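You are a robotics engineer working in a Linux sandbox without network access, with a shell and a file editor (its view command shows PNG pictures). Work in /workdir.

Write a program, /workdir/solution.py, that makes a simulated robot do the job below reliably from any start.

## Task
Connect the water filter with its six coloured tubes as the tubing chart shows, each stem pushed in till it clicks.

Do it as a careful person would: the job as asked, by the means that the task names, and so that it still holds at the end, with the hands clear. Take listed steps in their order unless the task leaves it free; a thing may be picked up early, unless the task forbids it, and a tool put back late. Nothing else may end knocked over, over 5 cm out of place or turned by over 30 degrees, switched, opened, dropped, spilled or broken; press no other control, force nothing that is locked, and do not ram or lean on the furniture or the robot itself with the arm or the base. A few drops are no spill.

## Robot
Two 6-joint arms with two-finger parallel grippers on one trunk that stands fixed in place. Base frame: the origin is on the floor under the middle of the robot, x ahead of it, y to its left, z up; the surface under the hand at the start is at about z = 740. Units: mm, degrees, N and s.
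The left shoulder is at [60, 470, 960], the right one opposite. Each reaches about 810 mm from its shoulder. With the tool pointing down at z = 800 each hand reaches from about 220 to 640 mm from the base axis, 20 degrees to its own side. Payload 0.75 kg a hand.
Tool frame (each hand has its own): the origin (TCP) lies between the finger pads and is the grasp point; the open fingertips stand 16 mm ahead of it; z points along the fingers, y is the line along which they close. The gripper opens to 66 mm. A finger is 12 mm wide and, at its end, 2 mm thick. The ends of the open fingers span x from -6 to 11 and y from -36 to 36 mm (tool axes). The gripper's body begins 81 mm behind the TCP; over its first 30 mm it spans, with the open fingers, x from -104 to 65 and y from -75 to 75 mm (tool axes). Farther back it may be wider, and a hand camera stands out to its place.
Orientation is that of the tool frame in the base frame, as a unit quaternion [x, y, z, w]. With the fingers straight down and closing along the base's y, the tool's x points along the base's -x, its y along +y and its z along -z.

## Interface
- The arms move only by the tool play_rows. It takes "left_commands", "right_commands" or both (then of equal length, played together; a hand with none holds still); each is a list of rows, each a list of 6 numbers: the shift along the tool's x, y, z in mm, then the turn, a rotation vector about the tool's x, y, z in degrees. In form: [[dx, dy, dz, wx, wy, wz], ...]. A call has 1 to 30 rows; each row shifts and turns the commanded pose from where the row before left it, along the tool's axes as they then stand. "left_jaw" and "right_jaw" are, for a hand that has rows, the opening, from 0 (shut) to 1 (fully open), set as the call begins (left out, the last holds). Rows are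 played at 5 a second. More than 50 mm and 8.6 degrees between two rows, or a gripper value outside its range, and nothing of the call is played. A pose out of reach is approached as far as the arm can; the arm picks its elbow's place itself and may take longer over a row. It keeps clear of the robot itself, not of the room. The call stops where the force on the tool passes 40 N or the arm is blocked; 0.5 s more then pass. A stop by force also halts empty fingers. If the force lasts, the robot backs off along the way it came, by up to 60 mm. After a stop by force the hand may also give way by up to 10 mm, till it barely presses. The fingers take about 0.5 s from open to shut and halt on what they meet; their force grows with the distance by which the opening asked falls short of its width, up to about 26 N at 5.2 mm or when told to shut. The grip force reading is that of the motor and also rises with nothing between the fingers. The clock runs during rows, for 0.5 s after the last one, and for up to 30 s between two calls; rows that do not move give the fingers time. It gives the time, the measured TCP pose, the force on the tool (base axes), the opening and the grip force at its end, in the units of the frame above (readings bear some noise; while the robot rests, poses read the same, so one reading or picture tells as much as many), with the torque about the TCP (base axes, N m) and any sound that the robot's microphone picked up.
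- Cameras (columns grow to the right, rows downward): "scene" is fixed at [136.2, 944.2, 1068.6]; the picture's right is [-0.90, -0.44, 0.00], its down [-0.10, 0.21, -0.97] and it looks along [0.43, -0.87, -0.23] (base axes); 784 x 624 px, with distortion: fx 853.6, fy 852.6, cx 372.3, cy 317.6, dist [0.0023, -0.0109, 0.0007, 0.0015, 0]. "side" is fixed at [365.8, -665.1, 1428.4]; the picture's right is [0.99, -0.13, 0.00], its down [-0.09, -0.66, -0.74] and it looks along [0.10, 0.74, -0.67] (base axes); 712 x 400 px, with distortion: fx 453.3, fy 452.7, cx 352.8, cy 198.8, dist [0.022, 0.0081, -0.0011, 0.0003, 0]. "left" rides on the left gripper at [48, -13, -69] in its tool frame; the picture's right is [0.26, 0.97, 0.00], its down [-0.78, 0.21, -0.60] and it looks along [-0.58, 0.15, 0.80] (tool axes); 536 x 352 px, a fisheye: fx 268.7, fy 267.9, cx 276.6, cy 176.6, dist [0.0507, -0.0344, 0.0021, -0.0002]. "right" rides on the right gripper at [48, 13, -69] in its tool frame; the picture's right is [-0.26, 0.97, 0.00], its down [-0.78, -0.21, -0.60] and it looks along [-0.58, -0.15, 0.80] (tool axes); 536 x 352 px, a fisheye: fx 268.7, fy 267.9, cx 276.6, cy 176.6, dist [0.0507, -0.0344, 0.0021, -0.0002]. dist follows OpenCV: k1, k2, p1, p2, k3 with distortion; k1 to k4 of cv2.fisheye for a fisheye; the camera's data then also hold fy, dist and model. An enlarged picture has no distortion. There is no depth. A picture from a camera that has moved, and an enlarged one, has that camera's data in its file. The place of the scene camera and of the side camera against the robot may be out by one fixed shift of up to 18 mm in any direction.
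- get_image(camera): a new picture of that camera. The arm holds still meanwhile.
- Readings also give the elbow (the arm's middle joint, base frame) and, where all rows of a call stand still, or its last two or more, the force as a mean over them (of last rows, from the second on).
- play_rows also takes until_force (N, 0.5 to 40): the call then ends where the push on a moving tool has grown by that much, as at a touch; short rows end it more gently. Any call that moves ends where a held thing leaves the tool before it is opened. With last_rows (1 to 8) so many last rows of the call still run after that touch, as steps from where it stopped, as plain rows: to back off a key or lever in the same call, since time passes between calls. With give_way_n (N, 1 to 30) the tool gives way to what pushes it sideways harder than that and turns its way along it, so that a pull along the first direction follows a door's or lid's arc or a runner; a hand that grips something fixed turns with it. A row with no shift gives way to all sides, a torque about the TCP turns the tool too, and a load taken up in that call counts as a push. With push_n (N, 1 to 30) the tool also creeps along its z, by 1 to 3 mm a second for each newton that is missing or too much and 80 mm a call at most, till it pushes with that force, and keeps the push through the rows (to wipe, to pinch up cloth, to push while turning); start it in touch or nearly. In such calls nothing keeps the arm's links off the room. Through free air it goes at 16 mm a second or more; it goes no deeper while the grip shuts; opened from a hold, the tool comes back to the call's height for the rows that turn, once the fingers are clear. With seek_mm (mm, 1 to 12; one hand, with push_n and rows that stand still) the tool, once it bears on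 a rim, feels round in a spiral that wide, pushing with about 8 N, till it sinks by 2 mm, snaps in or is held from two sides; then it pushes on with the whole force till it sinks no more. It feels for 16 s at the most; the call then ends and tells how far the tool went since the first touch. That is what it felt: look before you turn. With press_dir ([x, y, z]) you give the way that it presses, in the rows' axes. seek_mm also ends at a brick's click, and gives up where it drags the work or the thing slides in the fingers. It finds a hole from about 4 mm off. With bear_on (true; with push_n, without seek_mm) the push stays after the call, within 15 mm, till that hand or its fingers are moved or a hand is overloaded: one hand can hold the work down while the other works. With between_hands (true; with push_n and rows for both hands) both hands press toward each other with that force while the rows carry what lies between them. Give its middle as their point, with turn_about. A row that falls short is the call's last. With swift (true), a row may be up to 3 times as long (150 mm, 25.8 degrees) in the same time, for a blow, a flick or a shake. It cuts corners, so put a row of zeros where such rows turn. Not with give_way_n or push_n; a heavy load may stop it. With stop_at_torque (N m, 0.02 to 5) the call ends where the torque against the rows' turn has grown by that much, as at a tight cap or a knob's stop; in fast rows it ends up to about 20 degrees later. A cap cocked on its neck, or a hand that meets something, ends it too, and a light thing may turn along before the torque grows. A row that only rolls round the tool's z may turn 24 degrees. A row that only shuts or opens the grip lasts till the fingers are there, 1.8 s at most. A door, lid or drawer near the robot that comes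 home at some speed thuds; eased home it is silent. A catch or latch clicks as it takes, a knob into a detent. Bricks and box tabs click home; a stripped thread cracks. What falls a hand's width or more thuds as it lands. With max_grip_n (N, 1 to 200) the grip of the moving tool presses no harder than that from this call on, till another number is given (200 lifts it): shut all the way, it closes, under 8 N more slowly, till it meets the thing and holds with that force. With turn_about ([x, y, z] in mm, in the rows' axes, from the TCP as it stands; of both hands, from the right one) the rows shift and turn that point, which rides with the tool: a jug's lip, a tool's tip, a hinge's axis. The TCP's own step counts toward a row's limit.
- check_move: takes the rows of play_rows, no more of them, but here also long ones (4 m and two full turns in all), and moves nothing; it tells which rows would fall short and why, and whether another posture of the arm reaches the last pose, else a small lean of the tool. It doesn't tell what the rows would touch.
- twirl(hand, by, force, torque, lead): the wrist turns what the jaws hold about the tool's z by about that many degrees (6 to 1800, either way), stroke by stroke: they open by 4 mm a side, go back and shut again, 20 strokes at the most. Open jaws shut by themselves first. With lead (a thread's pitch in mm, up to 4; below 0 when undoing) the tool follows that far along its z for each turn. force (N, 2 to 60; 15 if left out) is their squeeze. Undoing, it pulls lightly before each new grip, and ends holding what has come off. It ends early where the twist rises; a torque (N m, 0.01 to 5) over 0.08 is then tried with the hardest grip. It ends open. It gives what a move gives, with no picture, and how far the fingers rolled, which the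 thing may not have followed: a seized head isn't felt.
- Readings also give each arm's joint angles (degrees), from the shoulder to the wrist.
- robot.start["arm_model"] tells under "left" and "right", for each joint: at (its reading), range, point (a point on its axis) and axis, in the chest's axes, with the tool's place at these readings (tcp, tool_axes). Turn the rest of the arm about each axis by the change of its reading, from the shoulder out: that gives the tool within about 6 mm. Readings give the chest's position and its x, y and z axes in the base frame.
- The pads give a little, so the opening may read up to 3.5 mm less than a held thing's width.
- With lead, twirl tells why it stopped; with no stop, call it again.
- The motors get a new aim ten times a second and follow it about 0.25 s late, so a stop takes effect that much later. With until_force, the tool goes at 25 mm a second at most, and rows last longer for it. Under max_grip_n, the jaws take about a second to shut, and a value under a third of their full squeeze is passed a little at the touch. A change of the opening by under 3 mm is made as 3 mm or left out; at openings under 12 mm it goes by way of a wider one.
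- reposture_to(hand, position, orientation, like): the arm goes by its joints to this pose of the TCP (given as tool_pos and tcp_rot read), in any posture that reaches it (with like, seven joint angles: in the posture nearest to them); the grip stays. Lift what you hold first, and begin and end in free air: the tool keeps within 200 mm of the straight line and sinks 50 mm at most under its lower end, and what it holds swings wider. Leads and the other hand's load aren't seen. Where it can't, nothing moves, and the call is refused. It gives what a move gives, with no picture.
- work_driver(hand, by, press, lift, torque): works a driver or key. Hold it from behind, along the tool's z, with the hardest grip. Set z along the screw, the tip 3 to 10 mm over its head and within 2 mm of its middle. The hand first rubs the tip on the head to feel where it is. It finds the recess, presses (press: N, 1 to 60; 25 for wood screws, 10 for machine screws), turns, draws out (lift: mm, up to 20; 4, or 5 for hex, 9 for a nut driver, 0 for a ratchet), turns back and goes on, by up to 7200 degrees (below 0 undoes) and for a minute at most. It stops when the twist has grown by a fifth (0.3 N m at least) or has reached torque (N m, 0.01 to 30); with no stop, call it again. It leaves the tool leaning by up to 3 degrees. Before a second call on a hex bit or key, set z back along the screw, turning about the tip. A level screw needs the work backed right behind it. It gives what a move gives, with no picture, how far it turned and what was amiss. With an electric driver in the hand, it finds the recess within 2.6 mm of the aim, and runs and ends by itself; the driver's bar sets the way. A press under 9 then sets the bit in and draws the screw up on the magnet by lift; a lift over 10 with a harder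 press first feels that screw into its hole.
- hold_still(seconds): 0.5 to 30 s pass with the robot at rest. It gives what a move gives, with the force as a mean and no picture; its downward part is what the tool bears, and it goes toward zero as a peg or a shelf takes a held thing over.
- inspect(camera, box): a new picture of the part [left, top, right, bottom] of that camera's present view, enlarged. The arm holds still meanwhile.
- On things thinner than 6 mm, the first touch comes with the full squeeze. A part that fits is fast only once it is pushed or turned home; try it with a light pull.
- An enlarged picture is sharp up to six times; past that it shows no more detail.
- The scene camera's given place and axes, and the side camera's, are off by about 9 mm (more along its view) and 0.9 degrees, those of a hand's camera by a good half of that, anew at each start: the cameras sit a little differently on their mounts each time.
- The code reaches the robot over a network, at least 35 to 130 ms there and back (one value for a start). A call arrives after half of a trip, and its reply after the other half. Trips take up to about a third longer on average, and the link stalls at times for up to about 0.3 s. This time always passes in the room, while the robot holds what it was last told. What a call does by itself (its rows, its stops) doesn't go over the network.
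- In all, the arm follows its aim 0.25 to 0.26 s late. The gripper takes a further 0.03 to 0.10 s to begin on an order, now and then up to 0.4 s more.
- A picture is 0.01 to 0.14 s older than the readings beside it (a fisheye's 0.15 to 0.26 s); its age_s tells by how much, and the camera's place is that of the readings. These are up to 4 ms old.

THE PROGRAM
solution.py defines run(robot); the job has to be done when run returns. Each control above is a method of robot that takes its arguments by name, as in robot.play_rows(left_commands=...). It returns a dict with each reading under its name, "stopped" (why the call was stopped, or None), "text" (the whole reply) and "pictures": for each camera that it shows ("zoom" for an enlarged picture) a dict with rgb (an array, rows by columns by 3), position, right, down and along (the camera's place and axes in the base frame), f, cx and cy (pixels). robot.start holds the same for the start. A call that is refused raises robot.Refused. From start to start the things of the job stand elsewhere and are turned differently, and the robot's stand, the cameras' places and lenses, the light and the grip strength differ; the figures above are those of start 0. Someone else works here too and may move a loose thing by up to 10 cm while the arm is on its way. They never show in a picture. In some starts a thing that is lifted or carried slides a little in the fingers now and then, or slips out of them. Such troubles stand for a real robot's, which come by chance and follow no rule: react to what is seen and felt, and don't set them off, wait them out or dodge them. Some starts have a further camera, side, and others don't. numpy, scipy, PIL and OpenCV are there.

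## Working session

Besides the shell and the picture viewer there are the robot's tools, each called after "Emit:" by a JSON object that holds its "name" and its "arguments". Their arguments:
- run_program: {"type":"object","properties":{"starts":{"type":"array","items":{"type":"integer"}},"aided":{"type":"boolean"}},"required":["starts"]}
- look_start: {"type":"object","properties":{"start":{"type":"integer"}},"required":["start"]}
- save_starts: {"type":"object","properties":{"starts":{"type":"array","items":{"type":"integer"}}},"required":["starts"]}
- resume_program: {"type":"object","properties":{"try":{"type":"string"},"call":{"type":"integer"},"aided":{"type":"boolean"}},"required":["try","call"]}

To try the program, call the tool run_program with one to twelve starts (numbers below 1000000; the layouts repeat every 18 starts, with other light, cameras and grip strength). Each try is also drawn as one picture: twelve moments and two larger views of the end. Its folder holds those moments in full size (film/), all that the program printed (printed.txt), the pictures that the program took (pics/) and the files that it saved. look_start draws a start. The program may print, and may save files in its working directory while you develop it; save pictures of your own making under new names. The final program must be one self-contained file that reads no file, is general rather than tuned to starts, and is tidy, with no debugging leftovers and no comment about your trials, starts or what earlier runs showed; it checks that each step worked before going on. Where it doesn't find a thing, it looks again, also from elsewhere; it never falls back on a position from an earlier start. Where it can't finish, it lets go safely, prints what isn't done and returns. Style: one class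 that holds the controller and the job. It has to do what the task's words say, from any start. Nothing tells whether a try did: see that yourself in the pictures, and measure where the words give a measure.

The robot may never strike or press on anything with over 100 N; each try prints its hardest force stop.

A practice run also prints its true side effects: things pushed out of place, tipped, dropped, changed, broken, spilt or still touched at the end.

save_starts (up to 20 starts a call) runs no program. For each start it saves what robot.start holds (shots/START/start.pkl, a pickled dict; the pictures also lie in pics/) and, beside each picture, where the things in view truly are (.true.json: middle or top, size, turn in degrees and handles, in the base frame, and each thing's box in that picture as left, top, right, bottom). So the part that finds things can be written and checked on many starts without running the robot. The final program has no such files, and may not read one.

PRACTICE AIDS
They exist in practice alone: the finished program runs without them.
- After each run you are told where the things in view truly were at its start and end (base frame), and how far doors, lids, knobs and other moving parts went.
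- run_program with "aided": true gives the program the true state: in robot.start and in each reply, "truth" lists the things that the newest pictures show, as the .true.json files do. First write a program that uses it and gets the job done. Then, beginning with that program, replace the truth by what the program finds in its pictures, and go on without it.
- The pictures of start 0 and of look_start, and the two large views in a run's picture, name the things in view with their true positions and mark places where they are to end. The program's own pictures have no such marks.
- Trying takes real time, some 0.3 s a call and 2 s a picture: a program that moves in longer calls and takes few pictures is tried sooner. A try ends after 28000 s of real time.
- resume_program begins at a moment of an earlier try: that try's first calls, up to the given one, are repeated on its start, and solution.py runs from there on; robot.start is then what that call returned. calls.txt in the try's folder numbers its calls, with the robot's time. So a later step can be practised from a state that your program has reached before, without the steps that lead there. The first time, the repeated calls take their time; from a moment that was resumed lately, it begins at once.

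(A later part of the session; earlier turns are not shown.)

View /workdir/v/m.png

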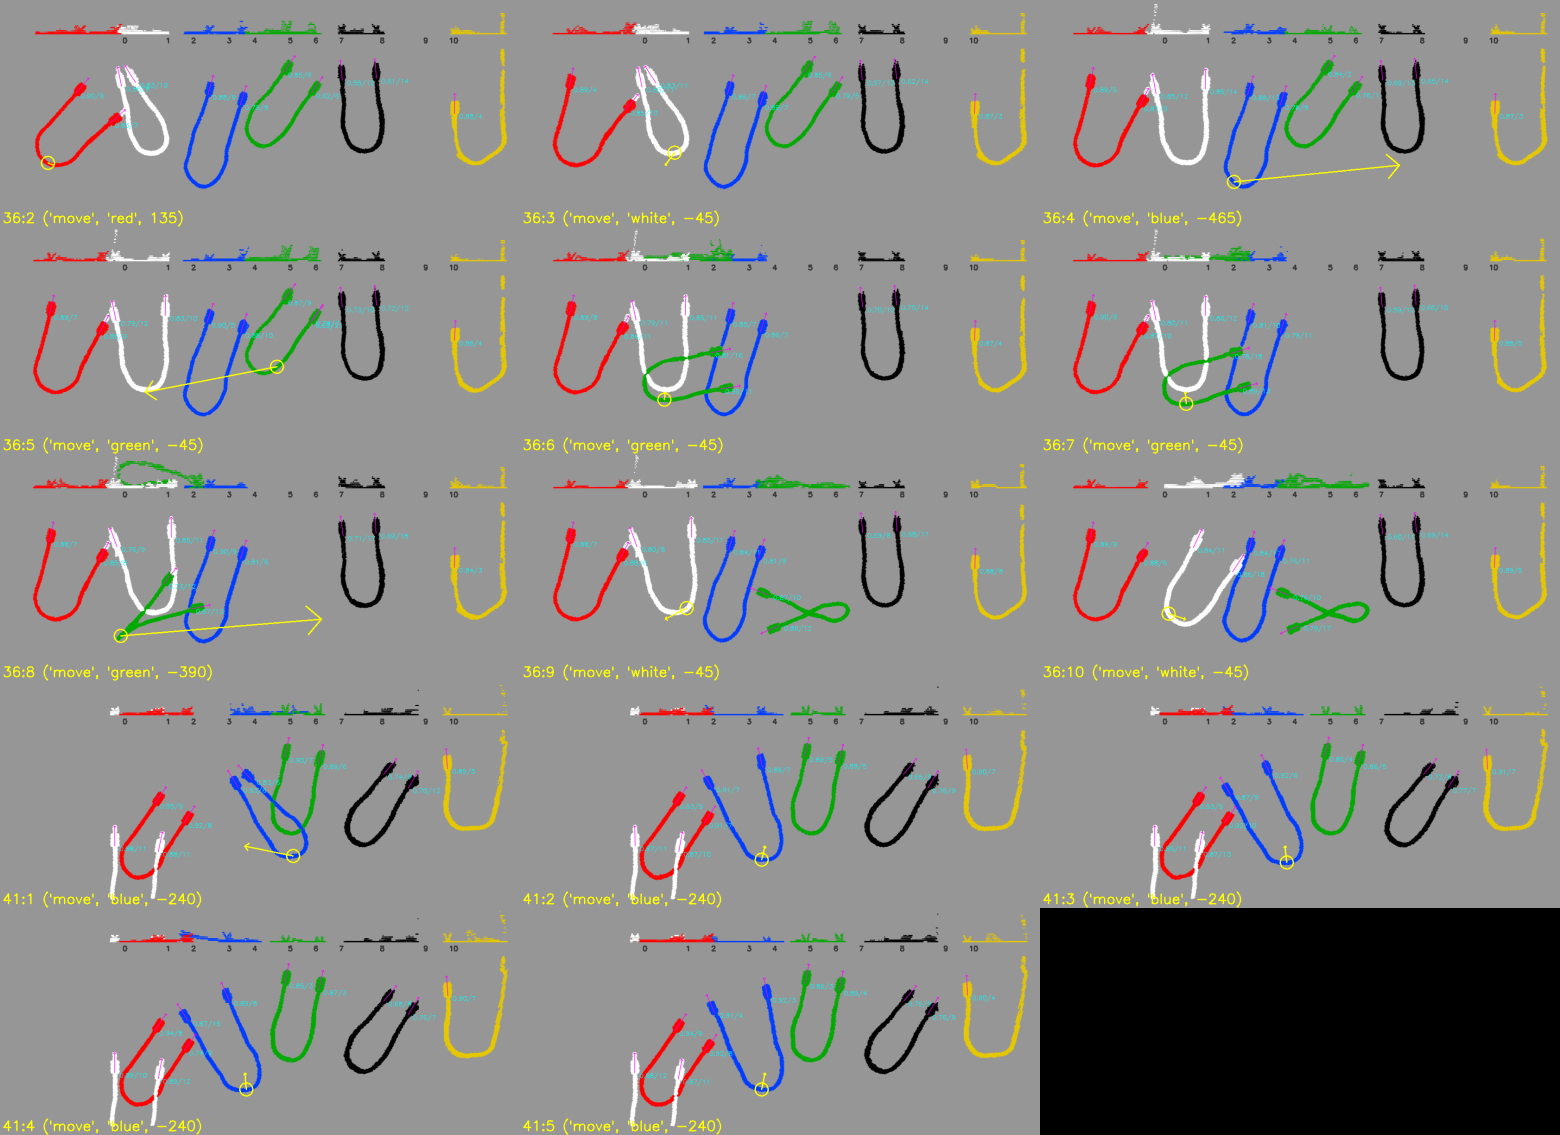

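```bash
cd /workdir; ls; wc -l src/*; cat mk.sh; cat e0.py; cat src/1head.py src/2arm.py
```

```text
an1.py
an2.py
an3.py
an4.py
an5.py
an6.py
an7.py
brief.sh
cam.py
core.py
dev.py
e0.py
e1.py
e10.py
e11.py
e12.py
e2.py
e3.py
e4.py
e5.py
e6.py
e7.py
e8.py
e9.py
e_.py
ed.py
fm.sh
last.sh
lib0.py
mk.sh
mont.py
off.py
pics
pv.py
runs
sfm.py
sfm2.py
shots
show.py
solution.py
src
src_ctx5
st.sh
start0
sum.py
t1.py
t10.py
t11.py
t12.py
t13.py
t14.py
t15.py
t16.py
t17.py
t18.py
t19.py
t2.py
t20.py
t21.py
t22.py
t23.py
t24.py
t25.py
t26.py
t27.py
t28.py
t29.py
t3.py
t30.py
t31.py
t32.py
t33.py
t34.py
t4.py
t5.py
t6.py
t7.py
t8.py
t9.py
tv.py
v
  134 src/1head.py
  158 src/2arm.py
  175 src/3cam.py
  204 src/4plug.py
   70 src/5job.py
  181 src/6plan.py
  126 src/6sort.py
  228 src/7act.py
    3 src/9run.py
 1279 total
#!/bin/bash
cd /workdir; cat src/[1-9]*.py > core.py; if [ $# -gt 0 ]; then cat core.py dev.py "$@" > solution.py; fi
Exp = Dev
"""Connects the water filter's six tubes to their ports, guided by the two hand cameras."""
from collections import Counter, namedtuple
from itertools import product

import cv2
import numpy as np
from scipy.optimize import least_squares
from scipy.sparse.csgraph import connected_components
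from scipy.spatial import cKDTree
from scipy.spatial.transform import Rotation

HANDS = ('left', 'right')
SIDE = {'left': 1, 'right': -1}
JOINTS = [0, 1, 3, 4, 5, 6]
FULL_OPENING = 66.0
ARM_LENGTH = 606.0
STAND = (256.0, 930.0)  # the x and z within which the gripper's body would meet the robot's stand
CARRY_HEIGHT = 85.0
MOST_STEPS = 45

# Degrees by which a joint rests off its command after turning up or down, and their growth per mm of reach.
LAGS = np.array([[-0.17, -0.4, -0.05, -0.1, -0.1, -0.1], [0.17, 0.28, 0.68, 0.2, 0.15, 0.2]])
LAG_GROWTH = np.array([[0, 0.00135, 0, 0, 0, 0], [0, 0.0046, 0, 0, 0, 0]])
SAG = np.array([0, 0.0025, 0.0003, 0, 0, 0])  # degrees per mm of reach
STIFFNESS = np.array([2500, 2900, 3700, 1300, 2300, 300])  # N mm per degree

# The grip's axes are the tool's with x forward and z up toward the wrist.
FLIP = np.diag([-1.0, 1.0, -1.0, 1.0])

# The board frame: origin on the table under the supply port, x into the ports, y to the left, z up.
PORT_HEIGHT = 45.0
PORTS = np.array([[0.0, -along, PORT_HEIGHT] for along in (0, 85, 135, 205, 255, 325, 375, 425, 505, 590, 640)])
TANK = np.array([0.0, -745.0, PORT_HEIGHT])
TABLE = np.array([[-345.0, -850, 0], [-8, 232, 0]])  # the part in front of the board
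RING_EDGES = ((8.5, 1.0), (5.5, -1.0), (4.0, 0.5))
CHART = {'yellow': (10,), 'blue': (6, 9), 'black': (7, 8), 'green': (4, 5), 'white': (2, 3), 'red': (0, 1)}
# Ports are served from right to left, but blue after black, as its loop hangs over the black tube's place.
ORDER = (10, 8, 7, 9, 6, 5, 4, 3, 2, 1, 0)
# Loose tubes wait side by side in that order, so that none is dragged over another or ends up under a loop.
LANES = {'red': 135, 'white': 0, 'green': -150, 'blue': -305, 'black': -470}
WAITING_X = -80.0
LEGS = {'red': 150, 'white': 150, 'green': 150, 'blue': 178, 'black': 150}  # from the middle of the bend to a plug
# A survey takes a picture at each station of a row, given by the x it aims at and the hand's lean.
FRONT_ROW, BACK_ROW = (-105, 5), (-215, -12)
STATIONS = np.arange(150, -700, -140)
BOARD_GUESS = np.array([520.0, 370.0, 740.0])

# A plug is given by the middle of its body and its yaw and pitch; lengths run from there toward the stem's tip.
BODY_RADIUS, BODY_END, STEM_RADIUS, STEM_END = 7.5, 12.0, 3.12, 28.0
GRIP_POINT = np.array([0.0, 0.0, 11.0])
FINGER_ROOM = 34.5  # from the stem's tip back to the fingers' middle at the blocks' top, for the stem to go home

# Offsets of the aim, sideways and upward, for successive approaches to a port, and the forces that follow.
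AIMS = ((0, 0.4), (0, 0.6), (0, 1.2), (0, -0.3), (0.8, 0.6), (-0.8, 0.6), (0, 2.0), (0, -1.1))
PUSHES = (1, 2, 3, 5, 7, 9, 12, 17, 22, 27, 32)

# How far each part of a hand's calibration may be out: board shift and turn, joints, tool shift and turn.
CALIBRATION_SPREAD = np.r_[150, 200, 5, np.radians([0.3, 0.3, 4]), np.radians([1, 1, 2, 2]),
                           2, 2, 2, np.radians([0.8, 0.8, 4])]

# Lean and roll are the hand's angles about the thing held; shift is how far ahead of its middle it is gripped.
Grip = namedtuple('Grip', 'cost hand lean roll shift opening')


def turn(vector):
    return cv2.Rodrigues(np.asarray(vector, float))[0]


def turn_vector(matrix):
    return Rotation.from_matrix(matrix[:3, :3]).as_rotvec()


def frame(rotation=np.eye(3), position=(0, 0, 0)):
    pose = np.eye(4)
    pose[:3, :3], pose[:3, 3] = rotation, position
    return pose


def carry(pose, points):
    return np.asarray(points) @ pose[:3, :3].T + pose[:3, 3]


def unit(vectors):
    return vectors / np.maximum(np.linalg.norm(vectors, axis=-1, keepdims=True), 1e-9)


def attitude(yaw=0.0, lean=0.0, roll=0.0):
    """Fingers down, leant forward, rolled about the forward line, then turned about the vertical."""
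    return Rotation.from_euler('ZXY', [yaw, roll, -lean], degrees=True).as_matrix() @ FLIP[:3, :3]


def ramp(values, low, high):
    return np.clip((values - low) / (high - low), 0, 1)


def heading(yaw, pitch):
    return np.stack([np.cos(yaw) * np.cos(pitch), np.sin(yaw) * np.cos(pitch), np.sin(pitch)], -1)


def project(view, points):
    """Pixels of points given in the camera's axes."""
    return points[..., :2] / np.maximum(points[..., 2:], 1.0) * view['f'] + [view['cx'] - 0.5, view['cy'] - 0.5]


def sample(image, pixels, outside=0.0):
    flat = pixels.reshape(-1, pixels.shape[-2], 2).astype(np.float32)
    values = cv2.remap(image, flat, None, cv2.INTER_LINEAR, borderValue=(outside,) * 4)
    return values.reshape(pixels.shape[:-1] + image.shape[2:])


def blur(image, width):
    return cv2.GaussianBlur(image, (0, 0), width)


def yaw_of(vector):
    return np.arctan2(vector[1], vector[0])


def evolve(score, start, spread, scales, size=200, rounds=8):
    """The best parameters near start, by differential evolution on ever finer scales."""
    random = np.random.default_rng(0)
    flock = start + spread * random.normal(size=(5 * size, len(spread)))
    flock[0] = start
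    for scale in scales:
        values = score(flock, scale)
        for _ in range(rounds):
            order = np.argsort(-values)[:size]
            flock, values = flock[order], values[order]
            leader, one, other = (flock[random.integers(n, size=size)] for n in (size // 5, size, size))
            trials = leader + random.uniform(0.2, 0.9, (size, 1)) * (one - other)
            flock, values = np.vstack([flock, trials]), np.r_[values, score(trials, scale)]
    return flock[values.argmax()], values.max()


class FilterPlumber:
    def __init__(self, robot):
        self.robot = robot
        self.reading = robot.start
        self.arm = {hand: self.read_arm(hand) for hand in HANDS}
        self.aim = {hand: self.read_pose(hand) for hand in HANDS}
        self.lens = {hand: robot.start['pictures'][hand] for hand in HANDS}
        self.mount = {hand: self.read_mount(hand) for hand in HANDS}
        self.calibration = {hand: np.zeros(len(CALIBRATION_SPREAD)) for hand in HANDS}
        self.sightings = {hand: [] for hand in HANDS}
        self.rising = {hand: np.ones(6, bool) for hand in HANDS}
        self.extra_lag = {hand: np.zeros(6) for hand in HANDS}
        self.wood = {}
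        self.active = None
        self.tubes = {}
        self.plugs = {}
        self.doubts = []
        self.seated = set()
        self.setbacks = Counter()
        self.clicked = False

    # ---------------------------------------------------------------- arm model

    def read_arm(self, hand):
        model = self.robot.start['arm_model'][hand]
        chest = frame(np.array(self.reading['chest axes']).T, self.reading['chest position'])
        tool = frame(Rotation.from_matrix(np.array(model['tool_axes']).T).as_matrix(), model['tcp'])
        return dict(at=np.radians(model['at'])[JOINTS], range=np.radians(model['range'])[JOINTS],
                    point=carry(chest, model['point'])[JOINTS],
                    axis=unit(np.array(model['axis'])[JOINTS] @ chest[:3, :3].T), tool=chest @ tool)

    def read_pose(self, hand):
        return frame(Rotation.from_quat(self.reading[hand + '_tcp_rot']).as_matrix(), self.reading[hand + '_tool_pos'])

    def read_mount(self, hand):
        lens = self.lens[hand]
        axes = Rotation.from_matrix(np.array([lens['right'], lens['down'], lens['along']]).T).as_matrix()
        return np.linalg.inv(self.read_pose(hand)) @ frame(axes, lens['position'])

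    def forward(self, hand, angles):
        """The tool's pose and Jacobian at these joint angles."""
        arm, pose, axes, points = self.arm[hand], np.eye(4), [], []
        for axis, point, change in zip(arm['axis'], arm['point'], angles - arm['at']):
            axes.append(pose[:3, :3] @ axis)
            points.append(carry(pose, point))
            rotation = turn(axis * change)
            pose = pose @ frame(rotation, point - rotation @ point)
        pose = pose @ arm['tool']
        return pose, np.vstack([np.cross(axes, pose[:3, 3] - np.array(points)).T, np.array(axes).T])

    def inverse(self, hand, goal):
        """Joint angles for a pose, elbow up and wrist unflipped, or None where it is out of reach."""
        offset = goal[:3, 3] - 200 * goal[:3, 2] - self.arm[hand]['point'][0]
        bearing = np.arctan2(offset[1], offset[0])
        angles = np.array([bearing, 0.6, 1.3, 0.0, 1.0, bearing])
        for _ in range(40):
            pose, jacobian = self.forward(hand, angles)
            miss = np.r_[goal[:3, 3] - pose[:3, 3], turn_vector(goal[:3, :3] @ pose[:3, :3].T)]
            change = np.linalg.lstsq(jacobian, miss, rcond=None)[0]
            angles = angles + change * min(1.0, 0.4 / (abs(change).max() + 1e-12))
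            angles[[2, 4]] = np.maximum(angles[[2, 4]], 0.05)
            if abs(change).max() < 1e-6:
                low, high = self.arm[hand]['range'].T
                return angles if ((angles > low) & (angles < high)).all() else None
        return None

    # ---------------------------------------------------------------- motion

    def play(self, hand, goal, opening=None, step=30.0, least=2, rest=1, **options):
        """Moves the commanded pose straight to goal. False if the robot stopped on the way."""
        if opening is not None:
            options[hand + '_jaw'] = float(min(1.0, opening / FULL_OPENING))
        start = pose = self.aim[hand]
        shift, twist = goal[:3, 3] - start[:3, 3], turn_vector(start[:3, :3].T @ goal[:3, :3])
        count = int(np.ceil(max(least, np.linalg.norm(shift) / step, np.degrees(np.linalg.norm(twist)) / 6)))
        rows = []
        for part in np.arange(1, count + 1) / count:
            row = np.linalg.inv(pose) @ frame(start[:3, :3] @ turn(twist * part), start[:3, 3] + shift * part)
            rows.append([*row[:3, 3].round(1), *np.degrees(turn_vector(row)).round(2)])  # as finely as the robot takes them
            pose = pose @ frame(turn(np.radians(rows[-1][3:])), rows[-1][:3])
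        rows += [[0.0] * 6] * rest
        for first in range(0, len(rows), 30):
            commands = {hand + '_commands': np.array(rows[first:first + 30]).tolist()}
            self.reading = self.robot.play_rows(**commands, **options)
            self.clicked |= any(word in self.reading['text'] for word in ('snap', 'click'))
            if self.reading['stopped']:
                self.aim[hand] = self.holding_aim(hand)
                return False
        self.aim[hand] = pose
        return True

    def repose(self, hand, goal):
        """Goes to a pose by the joints, which also makes the commanded pose known again after a stop."""
        angles = self.inverse(hand, goal)
        options = {} if angles is None else {'like': np.insert(np.degrees(angles), 2, 0).tolist()}
        orientation = Rotation.from_matrix(goal[:3, :3]).as_quat().tolist()
        try:
            self.reading = self.robot.reposture_to(hand=hand, position=goal[:3, 3].tolist(), orientation=orientation, **options)
            self.aim[hand], self.extra_lag[hand] = goal, np.zeros(6)
        except self.robot.Refused:
            self.play(hand, goal)

    def where(self, hand):
        """The tool's pose in the board frame."""
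        angles = np.radians(self.reading[hand + '_joint angles'])[JOINTS]
        return self.true_pose(hand, self.read_pose(hand), self.forward(hand, angles)[1])

    def angles_for(self, hand, goal):
        """The joint readings that put the tool at this pose in the board frame, or None."""
        read, jacobian = np.eye(4), np.zeros((6, 6))
        for _ in range(3):
            read = read @ np.linalg.inv(self.true_pose(hand, read, jacobian)) @ goal
            read = read @ np.linalg.inv(self.true_pose(hand, read, jacobian)) @ goal
            angles = self.inverse(hand, read)
            if angles is None:
                return None
            jacobian = self.forward(hand, angles)[1]
        return angles

    def go(self, hand, goal, push=None, **options):
        """Moves the tool to a pose in the board frame, allowing for the joints' lag and for a push at the grip."""
        angles = self.angles_for(hand, goal)
        if angles is None:
            return False
        before = self.inverse(hand, self.read_pose(hand))
        if push is None and before is not None:
            self.rising[hand] = np.where(abs(angles - before) > np.radians(0.25), angles > before, self.rising[hand])
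        pose, jacobian = self.forward(hand, angles)
        lag = np.where(self.rising[hand], *(LAGS + LAG_GROWTH * abs(jacobian[2, 1]))) + self.extra_lag[hand]
        if push is not None:
            lag -= np.r_[push, np.cross(pose[:3, :3] @ GRIP_POINT, push)] @ jacobian / STIFFNESS
        finished = self.play(hand, self.forward(hand, angles - np.radians(lag))[0], **options)
        after = self.inverse(hand, self.read_pose(hand))
        if finished and push is None and after is not None:
            self.extra_lag[hand] = np.clip(self.extra_lag[hand] + 0.45 * np.degrees(after - angles), -1.5, 1.5)
        return finished

    def holding_aim(self, hand):
        """The command under which the hand stays where it is, neither pushing nor pulling."""
        angles = np.radians(self.reading[hand + '_joint angles'])[JOINTS]
        pose, jacobian = self.forward(hand, angles)
        lifted = self.forward(hand, angles - np.radians(SAG * abs(jacobian[2, 1])))[0]
        return self.read_pose(hand) @ np.linalg.inv(pose) @ lifted

    def grip(self, hand, force=200):
        """Shuts the fingers; gives the width of what they hold."""
        self.play(hand, self.aim[hand], 0, rest=5, max_grip_n=force)
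        return self.reading[hand + '_gripper_width']

    def park(self, hand):
        self.repose(hand, frame(attitude(), (300, SIDE[hand] * 430, 1020)))

    def use(self, hand):
        """Gets the other hand out of the way."""
        if self.active not in (None, hand):
            self.park(self.active)
        self.active = hand
```

```bash
cd /workdir; cat src/6plan.py src/6sort.py
```

```text
    # ---------------------------------------------------------------- planning

    def strain(self, hand, pose, longest=580):
        """What it costs the arm to take a pose: nothing unless it is stretched, its wrist straight or the stand too near."""
        tool = pose[:3, 3] - self.base_origin(hand)
        wrist = tool - 200 * pose[:3, 2] - self.arm[hand]['point'][1]
        stretch = np.linalg.norm(wrist)
        if stretch > longest or ((tool - 120 * pose[:3, 2])[::2] < STAND).all():
            return np.inf
        outward, bend = wrist / stretch, np.arccos(stretch / ARM_LENGTH)
        forearm = outward * np.cos(bend) - unit([0, 0, 1] - outward[2] * outward) * np.sin(bend)
        return 0.15 * max(0, stretch - longest + 45) + 0.06 * max(0, 30 - np.degrees(np.arccos(forearm @ pose[:3, 2]))) ** 2

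    def reaches(self, hand, poses):
        return all(self.angles_for(hand, pose) is not None for pose in poses)

    def fixtures(self, y, with_board=True):
        """Points around y on the seated plugs and on the front of the board."""
        rims = np.array([(x, 8 * np.cos(a), 8 * np.sin(a)) for x in range(-26, 0, 5) for a in np.linspace(0, np.pi, 5)])
        points = [PORTS[port] + rims for port in self.seated if abs(PORTS[port, 1] - y) < 100]
        if with_board:
            points += [[(x, y + aside, z) for aside in range(-120, 120, 4) if PORTS[-1, 1] - 160 < y + aside < 45
                        for x, z in ((-10, 4), (-2, 25), (-2, 50), (-2, 73), (15, 75), (40, 75), (70, 100))]]
        return np.vstack([np.zeros((0, 3))] + [np.reshape(part, (-1, 3)) for part in points])

    @staticmethod
    def crowding(pose, opening, tubes, fixtures):
        """What it costs to bring the fingers to a pose: for tubes caught or touched, and for fixtures touched."""
        x, y, z = carry(np.linalg.inv(pose), np.vstack([tubes, fixtures])).T
        length, aside = 20 - z, abs(y) - opening / 2
        flare = np.clip(length - 3, 0, 62)
        touched = (length > 0) & (x > -6 - 0.36 * flare) & (x < 6 + 0.3 * flare) & (aside < 2.5 + 0.33 * flare)
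        touched |= (length > 95) & (abs(y) < 78) & (x > np.where(length > 105, -106, -30)) & (x < 66)
        loose = np.arange(len(x)) < len(tubes)
        caught, trodden, brushed = (min(1, (touched & loose & kind).sum() / 12) for kind in (aside < 1, length < 15, True))
        return 40 * caught + 10 * trodden + 4 * brushed + 100 * (touched & ~loose).any()

    @staticmethod
    def grasp_pose(thing, grip, back=0.0):
        """The tool's pose round a plug or a piece of tube, no lower than the table allows, drawn back by some mm."""
        rotation = attitude(np.degrees(thing[3]), grip.lean + np.degrees(thing[4]), grip.roll)
        middle = thing[:3] + grip.shift * heading(*thing[3:])
        sunk = max(0, abs(rotation[2]) @ [5, grip.opening / 2 + 2, 5] - middle[2] - 0.5)
        return frame(rotation, middle - rotation @ (GRIP_POINT + [0, 0, back + sunk]))

    def other_tubes(self, colour):
        return np.vstack([cloud for other, cloud in self.tubes.items() if other != colour])

    def clutter(self, colour, thing):
        """The points of all tubes around a plug or a piece of tube, without its own."""
        points = []
        for other, cloud in self.tubes.items():
            along, aside, above = ((cloud - thing[:3]) @ turn([0, 0, thing[3]])).T
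            own = (other == colour) & (abs(along) < 45) & (abs(aside) < 12) & (abs(above) < 25)
            points.append(cloud[~own & (np.hypot(along, aside) < 90)])
        return np.vstack(points)

    def best_grip(self, hand, colour, thing, for_push):
        """The cheapest way for a hand to grasp a plug so that it can be pushed home, or else a piece of tube."""
        tubes, fixtures, grips = self.clutter(colour, thing), self.fixtures(thing[1]), []
        shifts = (-5, -2.5, 0, 3) if for_push else (0,)
        for lean, roll, shift, opening in product((3, 8, 13, 18, 23), range(-40, 41, 10), shifts, (20, 26)):
            grip = Grip(0, hand, lean, roll, shift, opening)
            pose = self.grasp_pose(thing, grip)
            cost = self.strain(hand, pose)
            if cost < np.inf:
                shallow = (carry(np.linalg.inv(pose), thing[:3]) - GRIP_POINT)[2]
                cost += self.crowding(pose, opening, tubes, fixtures) + 0.1 * abs(roll) + (opening < 25)
                if for_push:
                    room = STEM_END - shift + 30 * np.tan(np.radians(lean)) - FINGER_ROOM
                    cost += 0.2 * abs(lean - 17) + 0.3 * abs(shift + 2.5) + 2 * max(0, 5 - room) + 1.2 * max(0, shallow) ** 2
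                else:
                    cost += 0.2 * abs(lean - 8) + 3 * max(0, shallow - 2)
                grips.append(grip._replace(cost=cost))
        feasible = (grip for grip in sorted(grips)[:60]
                    if self.reaches(hand, (self.grasp_pose(thing, grip, back) for back in (0, 120))))
        return next(feasible, Grip(np.inf, hand, 0, 0, 0, 0))

    def best_push(self, hand, colour, port, lean):
        """The cheapest roll with which a hand can push a plug into this port, as (cost, roll)."""
        plug, pushes = np.r_[PORTS[port] - [BODY_END + 2, 0, 0], 0, 0], []
        tubes = self.other_tubes(colour)
        tubes = tubes[(abs(tubes - plug[:3]) < 80).all(1)]
        for roll in range(-45, 46, 5):
            poses = [self.grasp_pose(plug, Grip(0, hand, lean, roll, shift, 14)) for shift in (0, -20, -40)]
            crowding = max(self.crowding(pose, 18, tubes, self.fixtures(plug[1], False)) for pose in poses)
            pushes.append((self.strain(hand, poses[0], 568) + 0.5 * crowding + 0.15 * abs(roll), roll))
        return min(pushes)

    def best_place(self, colour, plug, port, grip, pose):
        """Where a hand that holds a tube at pose should lay its plug, as (cost, the hand's pose there)."""
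        tree = cKDTree(np.vstack([self.other_tubes(colour), self.fixtures(plug[1], False), TANK])[:, :2])
        pushers = [hand for hand in HANDS if self.best_push(hand, colour, port, 17)[0] < np.inf]
        anchors = [PORTS[other] for other in CHART[colour] if other in self.seated] + [TANK] * (colour == 'yellow')
        best = np.inf, None
        for x, y, twist in product(range(-230, -50, 15), plug[1] + np.arange(-330, 331, 15), {0, -np.clip(plug[3], -1.2, 1.2)}):
            place, yaw = np.array([x, y, BODY_RADIUS]), plug[3] + twist
            way = np.linalg.norm(place - plug[:3])
            cost = 0.02 * (way + abs(y - PORTS[port, 1])) + 20 * (way < 35) + 3 * abs(twist) + 15 * max(0, abs(yaw) - 0.9)
            if cost > best[0] or x < self.base_origin(grip.hand)[0] + 310 or any(np.linalg.norm(place - a) > 260 for a in anchors):
                continue
            free = tree.query(place[:2] + np.outer([-14, -4, 6, 22], heading(yaw, 0.0)[:2]))[0]
            cost += 0.5 * np.maximum(0, [20, 24, 22, 8] - free).sum()
            if cost > best[0]:
                continue
            goal = frame(position=place) @ frame(turn([0, 0, twist])) @ frame(position=-plug[:3]) @ pose
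            cost += self.strain(grip.hand, goal) + min(
                (self.strain(hand, self.grasp_pose(np.r_[place, yaw, 0], Grip(0, hand, 15, roll, 0, 20)), 572)
                 for hand in pushers for roll in (-10, 0, 10)), default=np.inf)
            if cost < best[0]:
                best = cost, goal
        return best

    def tube_behind(self, colour, plug):
        """Poses of short pieces of a tube, following it back from its plug."""
        cloud, place, ahead, pieces = self.tubes[colour], plug[:3] - 16 * heading(*plug[3:]), heading(plug[3], 0.0), []
        for _ in range(8):
            near = cloud[np.linalg.norm((cloud - place + 14 * ahead) * [1, 1, 0.4], axis=1) < 7]
            if len(near) > 5:
                ahead = unit(unit((place - near.mean(0)) * [1, 1, 0]) + 0.5 * ahead)
                place = near.mean(0)
                pieces.append(np.r_[place[:2], max(3, place[2] - 9), np.arctan2(ahead[1], ahead[0]), 0])
            else:
                place = place - 14 * ahead
        return pieces

    @staticmethod
    def port_of(colour, plug):
        """The port of its tube in which a plug sticks, or None."""
        tip = plug[:3] + STEM_END * heading(*plug[3:])
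        return next((port for port in CHART[colour] if tip[0] > 2 and (abs(plug[:3] - PORTS[port])[1:] < [6, 10]).all()), None)

    def pair_up(self, colour):
        """Gives the plugs that aren't home their ports, as (plug, port); reopens a port whose plug has come out."""
        stuck = {self.port_of(colour, plug): plug for _, plug in self.plugs[colour][::-1]}
        loose = [(belief, plug) for belief, plug in self.plugs[colour] if self.port_of(colour, plug) is None]
        for port in self.seated.intersection(CHART[colour]):
            spare = sum(belief > 0.5 for belief, _ in loose) > len(set(CHART[colour]) - self.seated - set(stuck))
            if spare and not self.leads_into(colour, port):
                self.seated.remove(port)
        pairs = [(stuck[port], port) for port in CHART[colour] if port in stuck and port not in self.seated]
        ports = [port for port in CHART[colour] if port not in stuck and port not in self.seated]

        def rightness(plug):
            """How far the rest of the tube lies to the left of a plug."""
            return (np.vstack([self.tubes[colour], plug[:3]]).mean(0) - plug[:3]) @ heading(plug[3] + np.pi / 2, 0.0)

        loose = sorted((plug for _, plug in loose[:len(ports)]), key=rightness)
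        if len(loose) == 1 and rightness(loose[0]) > 0:
            ports.reverse()
        for plug, port in zip(loose, ports):
            # The yaw is counted so that turning it back to zero leaves no loop in the tube.
            middle = np.pi / 2 if port == CHART[colour][0] else -np.pi / 2
            pairs.append((np.r_[plug[:3], (plug[3] - middle + np.pi) % (2 * np.pi) + middle - np.pi, plug[4]], port))
        return pairs

    def choose_plug(self):
        """The cheapest step toward connecting a plug, as (action, arguments), or None where none is found."""
        best = np.inf, None
        for colour in CHART:
            for plug, port in self.pair_up(colour):
                stuck = self.port_of(colour, plug) is not None
                base = 40 * ORDER.index(port) - 100 * stuck
                for hand in HANDS:
                    cost = base + 15 * self.setbacks['connect', port] + 150 * max(0, abs(plug[3]) - 2.1)
                    if cost < best[0]:
                        grip = self.best_grip(hand, colour, plug, True)
                        cost += grip.cost + self.best_push(hand, colour, port, grip.lean)[0]
                        if cost < best[0]:
                            best = cost, (self.connect, (colour, plug, port, grip))
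                cost = base + 25 + 15 * self.setbacks['shift', port]
                if cost < best[0] and not stuck:
                    holds = [(self.best_grip(hand, colour, piece, False), k, piece)
                             for k, piece in enumerate(self.tube_behind(colour, plug)) for hand in HANDS]
                    for grip, k, piece in sorted(holds, key=lambda hold: hold[0].cost + 1.5 * hold[1])[:3]:
                        if cost + grip.cost < best[0]:
                            price, goal = self.best_place(colour, plug, port, grip, self.grasp_pose(piece, grip))
                            if cost + grip.cost + 1.5 * k + price < best[0]:
                                best = cost + grip.cost + 1.5 * k + price, (self.shift, (colour, piece, port, grip, goal))
        return best[1]

    # ---------------------------------------------------------------- sorting the loose tubes

    def loose_tubes(self):
        """The tubes that are in no port and may still be moved as a whole, as {colour: poses of its ends}."""
        tubes = {}
        for colour in LANES:
            cloud, plugs = self.tubes[colour], [plug for _, plug in self.plugs[colour][:2]]
            if (len(cloud) > 100 and self.setbacks['move', colour] < 5 and self.seated.isdisjoint(CHART[colour])
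                    and all(self.port_of(colour, plug) is None for plug in plugs)):
                tubes[colour] = np.array(plugs or [np.r_[cloud[cloud[:, 0].argmax()], 0, 0]])
        return tubes

    @staticmethod
    def looped(cloud):
        """Whether a tube crosses or touches itself."""
        cells = ((cloud - cloud.min(0))[:, :2] / 2).astype(int) + 3
        free = np.ones(cells.max(0) + 4, np.uint8)
        free[tuple(cells.T)] = 0
        areas = cv2.connectedComponentsWithStats(cv2.erode(free, np.ones((2, 2))), connectivity=4)[2][1:, cv2.CC_STAT_AREA]
        return (areas > 20).sum() > 1

    def untidy(self, views):
        """The loose tubes that are out of their lanes, twisted, hard to grasp or lying on another."""
        tubes = {}
        for colour, ends in self.loose_tubes().items():
            cloud, leeway = self.tubes[colour], 90 + 10 * self.setbacks['move', colour]
            low, high = np.percentile(cloud[:, 1], [1, 99]) - LANES[colour]
            astray = high > leeway or low < -leeway and colour != 'black' or (np.cos(ends[:, 3]) < 0).any()
            twisted = np.linalg.norm(ends[0, :2] - ends[-1, :2]) < 28 or self.looped(cloud) and self.setbacks['move', colour] < 3
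            if astray or twisted or sum(self.setbacks['connect', port] for port in CHART[colour]) > 1 or self.beneath(views, colour):
                tubes[colour] = ends
        return tubes

    def beneath(self, views, colour):
        """The tubes that this one lies on."""
        return [other for other in CHART if other != colour and self.lies_across(views, colour, other) > 4]

    def room(self, colour, y):
        """How far this tube keeps from the line along which another would be laid at y."""
        along, aside, _ = (self.tubes[colour] - [WAITING_X, y, 0]).T
        return np.sort(np.r_[abs(aside[(along < 35) & (along > -200)]), np.full(11, np.inf)])[10]

    def holds_near_bend(self, colour, ends):
        """Ways to pinch a loose tube at or near its bend, as (grip, piece), best first."""
        cloud, holds = self.tubes[colour], []
        distance = np.linalg.norm(cloud[:, None, :2] - ends[:, :2], axis=2).mean(1)
        short, taken = np.sort(distance)[-10] - 3 - distance, []
        for index in np.argsort(abs(short))[:(abs(short) < 55).sum()]:
            near = cloud[np.linalg.norm(cloud[:, :2] - cloud[index, :2], axis=1) < 12]
            place = np.r_[near[:, :2].mean(0), max(3, np.median(near[:, 2]) - 5)]
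            if any(np.linalg.norm(place - other) < 12 for other in taken):
                continue
            taken.append(place)
            tangent = np.linalg.eigh(np.cov(near[:, :2].T, bias=True))[1][:, 1]
            tubes, fixtures = self.clutter(colour, np.r_[place, yaw_of(tangent), 0]), self.fixtures(place[1])
            for side, lean, roll, hand in product((1, -1), (-18, 5, 18, 30), (-27, -15, 0, 15, 27), HANDS):
                piece, grip = np.r_[place, yaw_of(side * tangent), 0], Grip(0, hand, lean, roll, 0, 24)
                pose = self.grasp_pose(piece, grip)
                if self.strain(hand, pose) < np.inf and side * tangent @ [1, -SIDE[hand]] > 0:
                    cost = self.crowding(pose, grip.opening, tubes, fixtures) + 0.6 * abs(short[index])
                    holds.append((grip._replace(cost=cost + 0.1 * (abs(lean - 5) + abs(roll))), piece))
        return sorted(holds, key=lambda hold: hold[0].cost)

    def carry_path(self, colour, ends, piece, grip, y):
        """The hand's poses that peel a tube off the table, let it hang, and lay it down with its plugs ahead at y."""
        hand, start = grip.hand, self.grasp_pose(piece, grip)
        legs = np.linalg.norm(ends[:, :2] - piece[:2], axis=1)
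        length = max(legs.max(), min(2 * LEGS[colour] - legs.min(), LEGS[colour] + 50)) + STEM_END
        axis = unit((self.tubes[colour].mean(0) - piece[:3]) * [1, 1, 0])
        twist = np.copysign(np.pi / 2, np.sin(piece[3] - yaw_of(axis))) - piece[3]
        for forward in (0, 15, 30):
            end = frame(turn([0, 0, twist]), (WAITING_X + STEM_END - length + forward, y, 5)) @ frame(position=-piece[:3]) @ start
            if self.strain(hand, end) < np.inf:
                break
        rise = [(0.02, 0.22 * length), (0.08, 0.43 * length), (0.2, 0.65 * length), (0.4, 0.8 * length), (0.4, length + 50)]
        # The stems first meet the table while the hand draws back, so that the legs trail instead of buckling.
        fall = [(0.85, length + 50), (0.85, length + 12), (0.5, length - 12), (0.25, 0.76 * length), (0.08, 0.48 * length),
                (0, 0.2 * length), (0, 0)]
        return ([self.drawn_in(hand, frame(position=ahead * length * axis + [0, 0, up]) @ start, 0.45 * up) for ahead, up in rise]
                + [self.drawn_in(hand, frame(position=(ahead * length, 0, up)) @ end, 55 * ahead) for ahead, up in fall])

    def drawn_in(self, hand, pose, most):
        """A pose that overstretches the arm, moved level toward the shoulder by at most so many mm."""
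        inward = unit((self.base_origin(hand) + self.arm[hand]['point'][1] - pose[:3, 3]) * [1, 1, 0])
        poses = (frame(position=way * inward) @ pose for way in np.arange(0, most, 10))
        return next((near for near in poses if self.strain(hand, near) < np.inf), pose)

    def places_for(self, colour, untidy, beneath):
        """Where an untidy tube may be laid, as (cost, y): near its lane, or anywhere that clears the way for others."""
        others, places = [other for other in untidy if other != colour], []
        hinders = any(other in beneath or self.room(colour, LANES[other]) < 50 for other in others)
        now = abs(self.tubes[colour][:, 1].mean() - LANES[colour])
        for y in range(-525, LANES['red'] + 16, 15):
            miss, rooms = abs(y - LANES[colour]), {other: self.room(other, y) for other in CHART if other != colour}
            met = {other for other in rooms if rooms[other] < 50}
            squeeze = sum(np.clip(70 - room, 0, 20) for room in rooms.values())
            aside = all(abs(y - LANES[other]) > 80 for other in others)
            if miss <= 45 and not met:
                places.append((0.3 * miss + squeeze, y))
            elif aside and not met and (hinders or miss < now - 60):
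                places.append((50 + 0.1 * miss + squeeze, y))
            elif aside and hinders and met <= set(self.loose_tubes()) - set(untidy):
                places.append((100 + 0.1 * miss + squeeze, y))
        return sorted(places)

    def choose_move(self, views):
        """The best move of an untidy tube toward its lane, topmost tubes first, as (action, arguments), or None."""
        untidy, best = self.untidy(views), (np.inf, None)
        beneath = {colour: self.beneath(views, colour) for colour in CHART}
        for colour, ends in untidy.items():
            if any(colour in beneath[other] and other not in beneath[colour] for other in CHART):
                continue
            holds = self.holds_near_bend(colour, ends)
            for base, y in self.places_for(colour, untidy, beneath[colour]):
                base += 15 * self.setbacks['move', colour]
                for grip, piece in holds:
                    if base + grip.cost > best[0] or grip.cost > 60:
                        break
                    path = self.carry_path(colour, ends, piece, grip, y)
                    cost = base + grip.cost + max(self.strain(grip.hand, pose) for pose in path)
                    if cost < best[0]:
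                        cost += self.crowding(path[-1], grip.opening, self.other_tubes(colour), self.fixtures(y))
                    if cost < best[0] and self.reaches(grip.hand, path + [self.grasp_pose(piece, grip, 120)]):
                        best = cost, (self.move, (colour, ends, piece, grip, y))
        return best[1]
```

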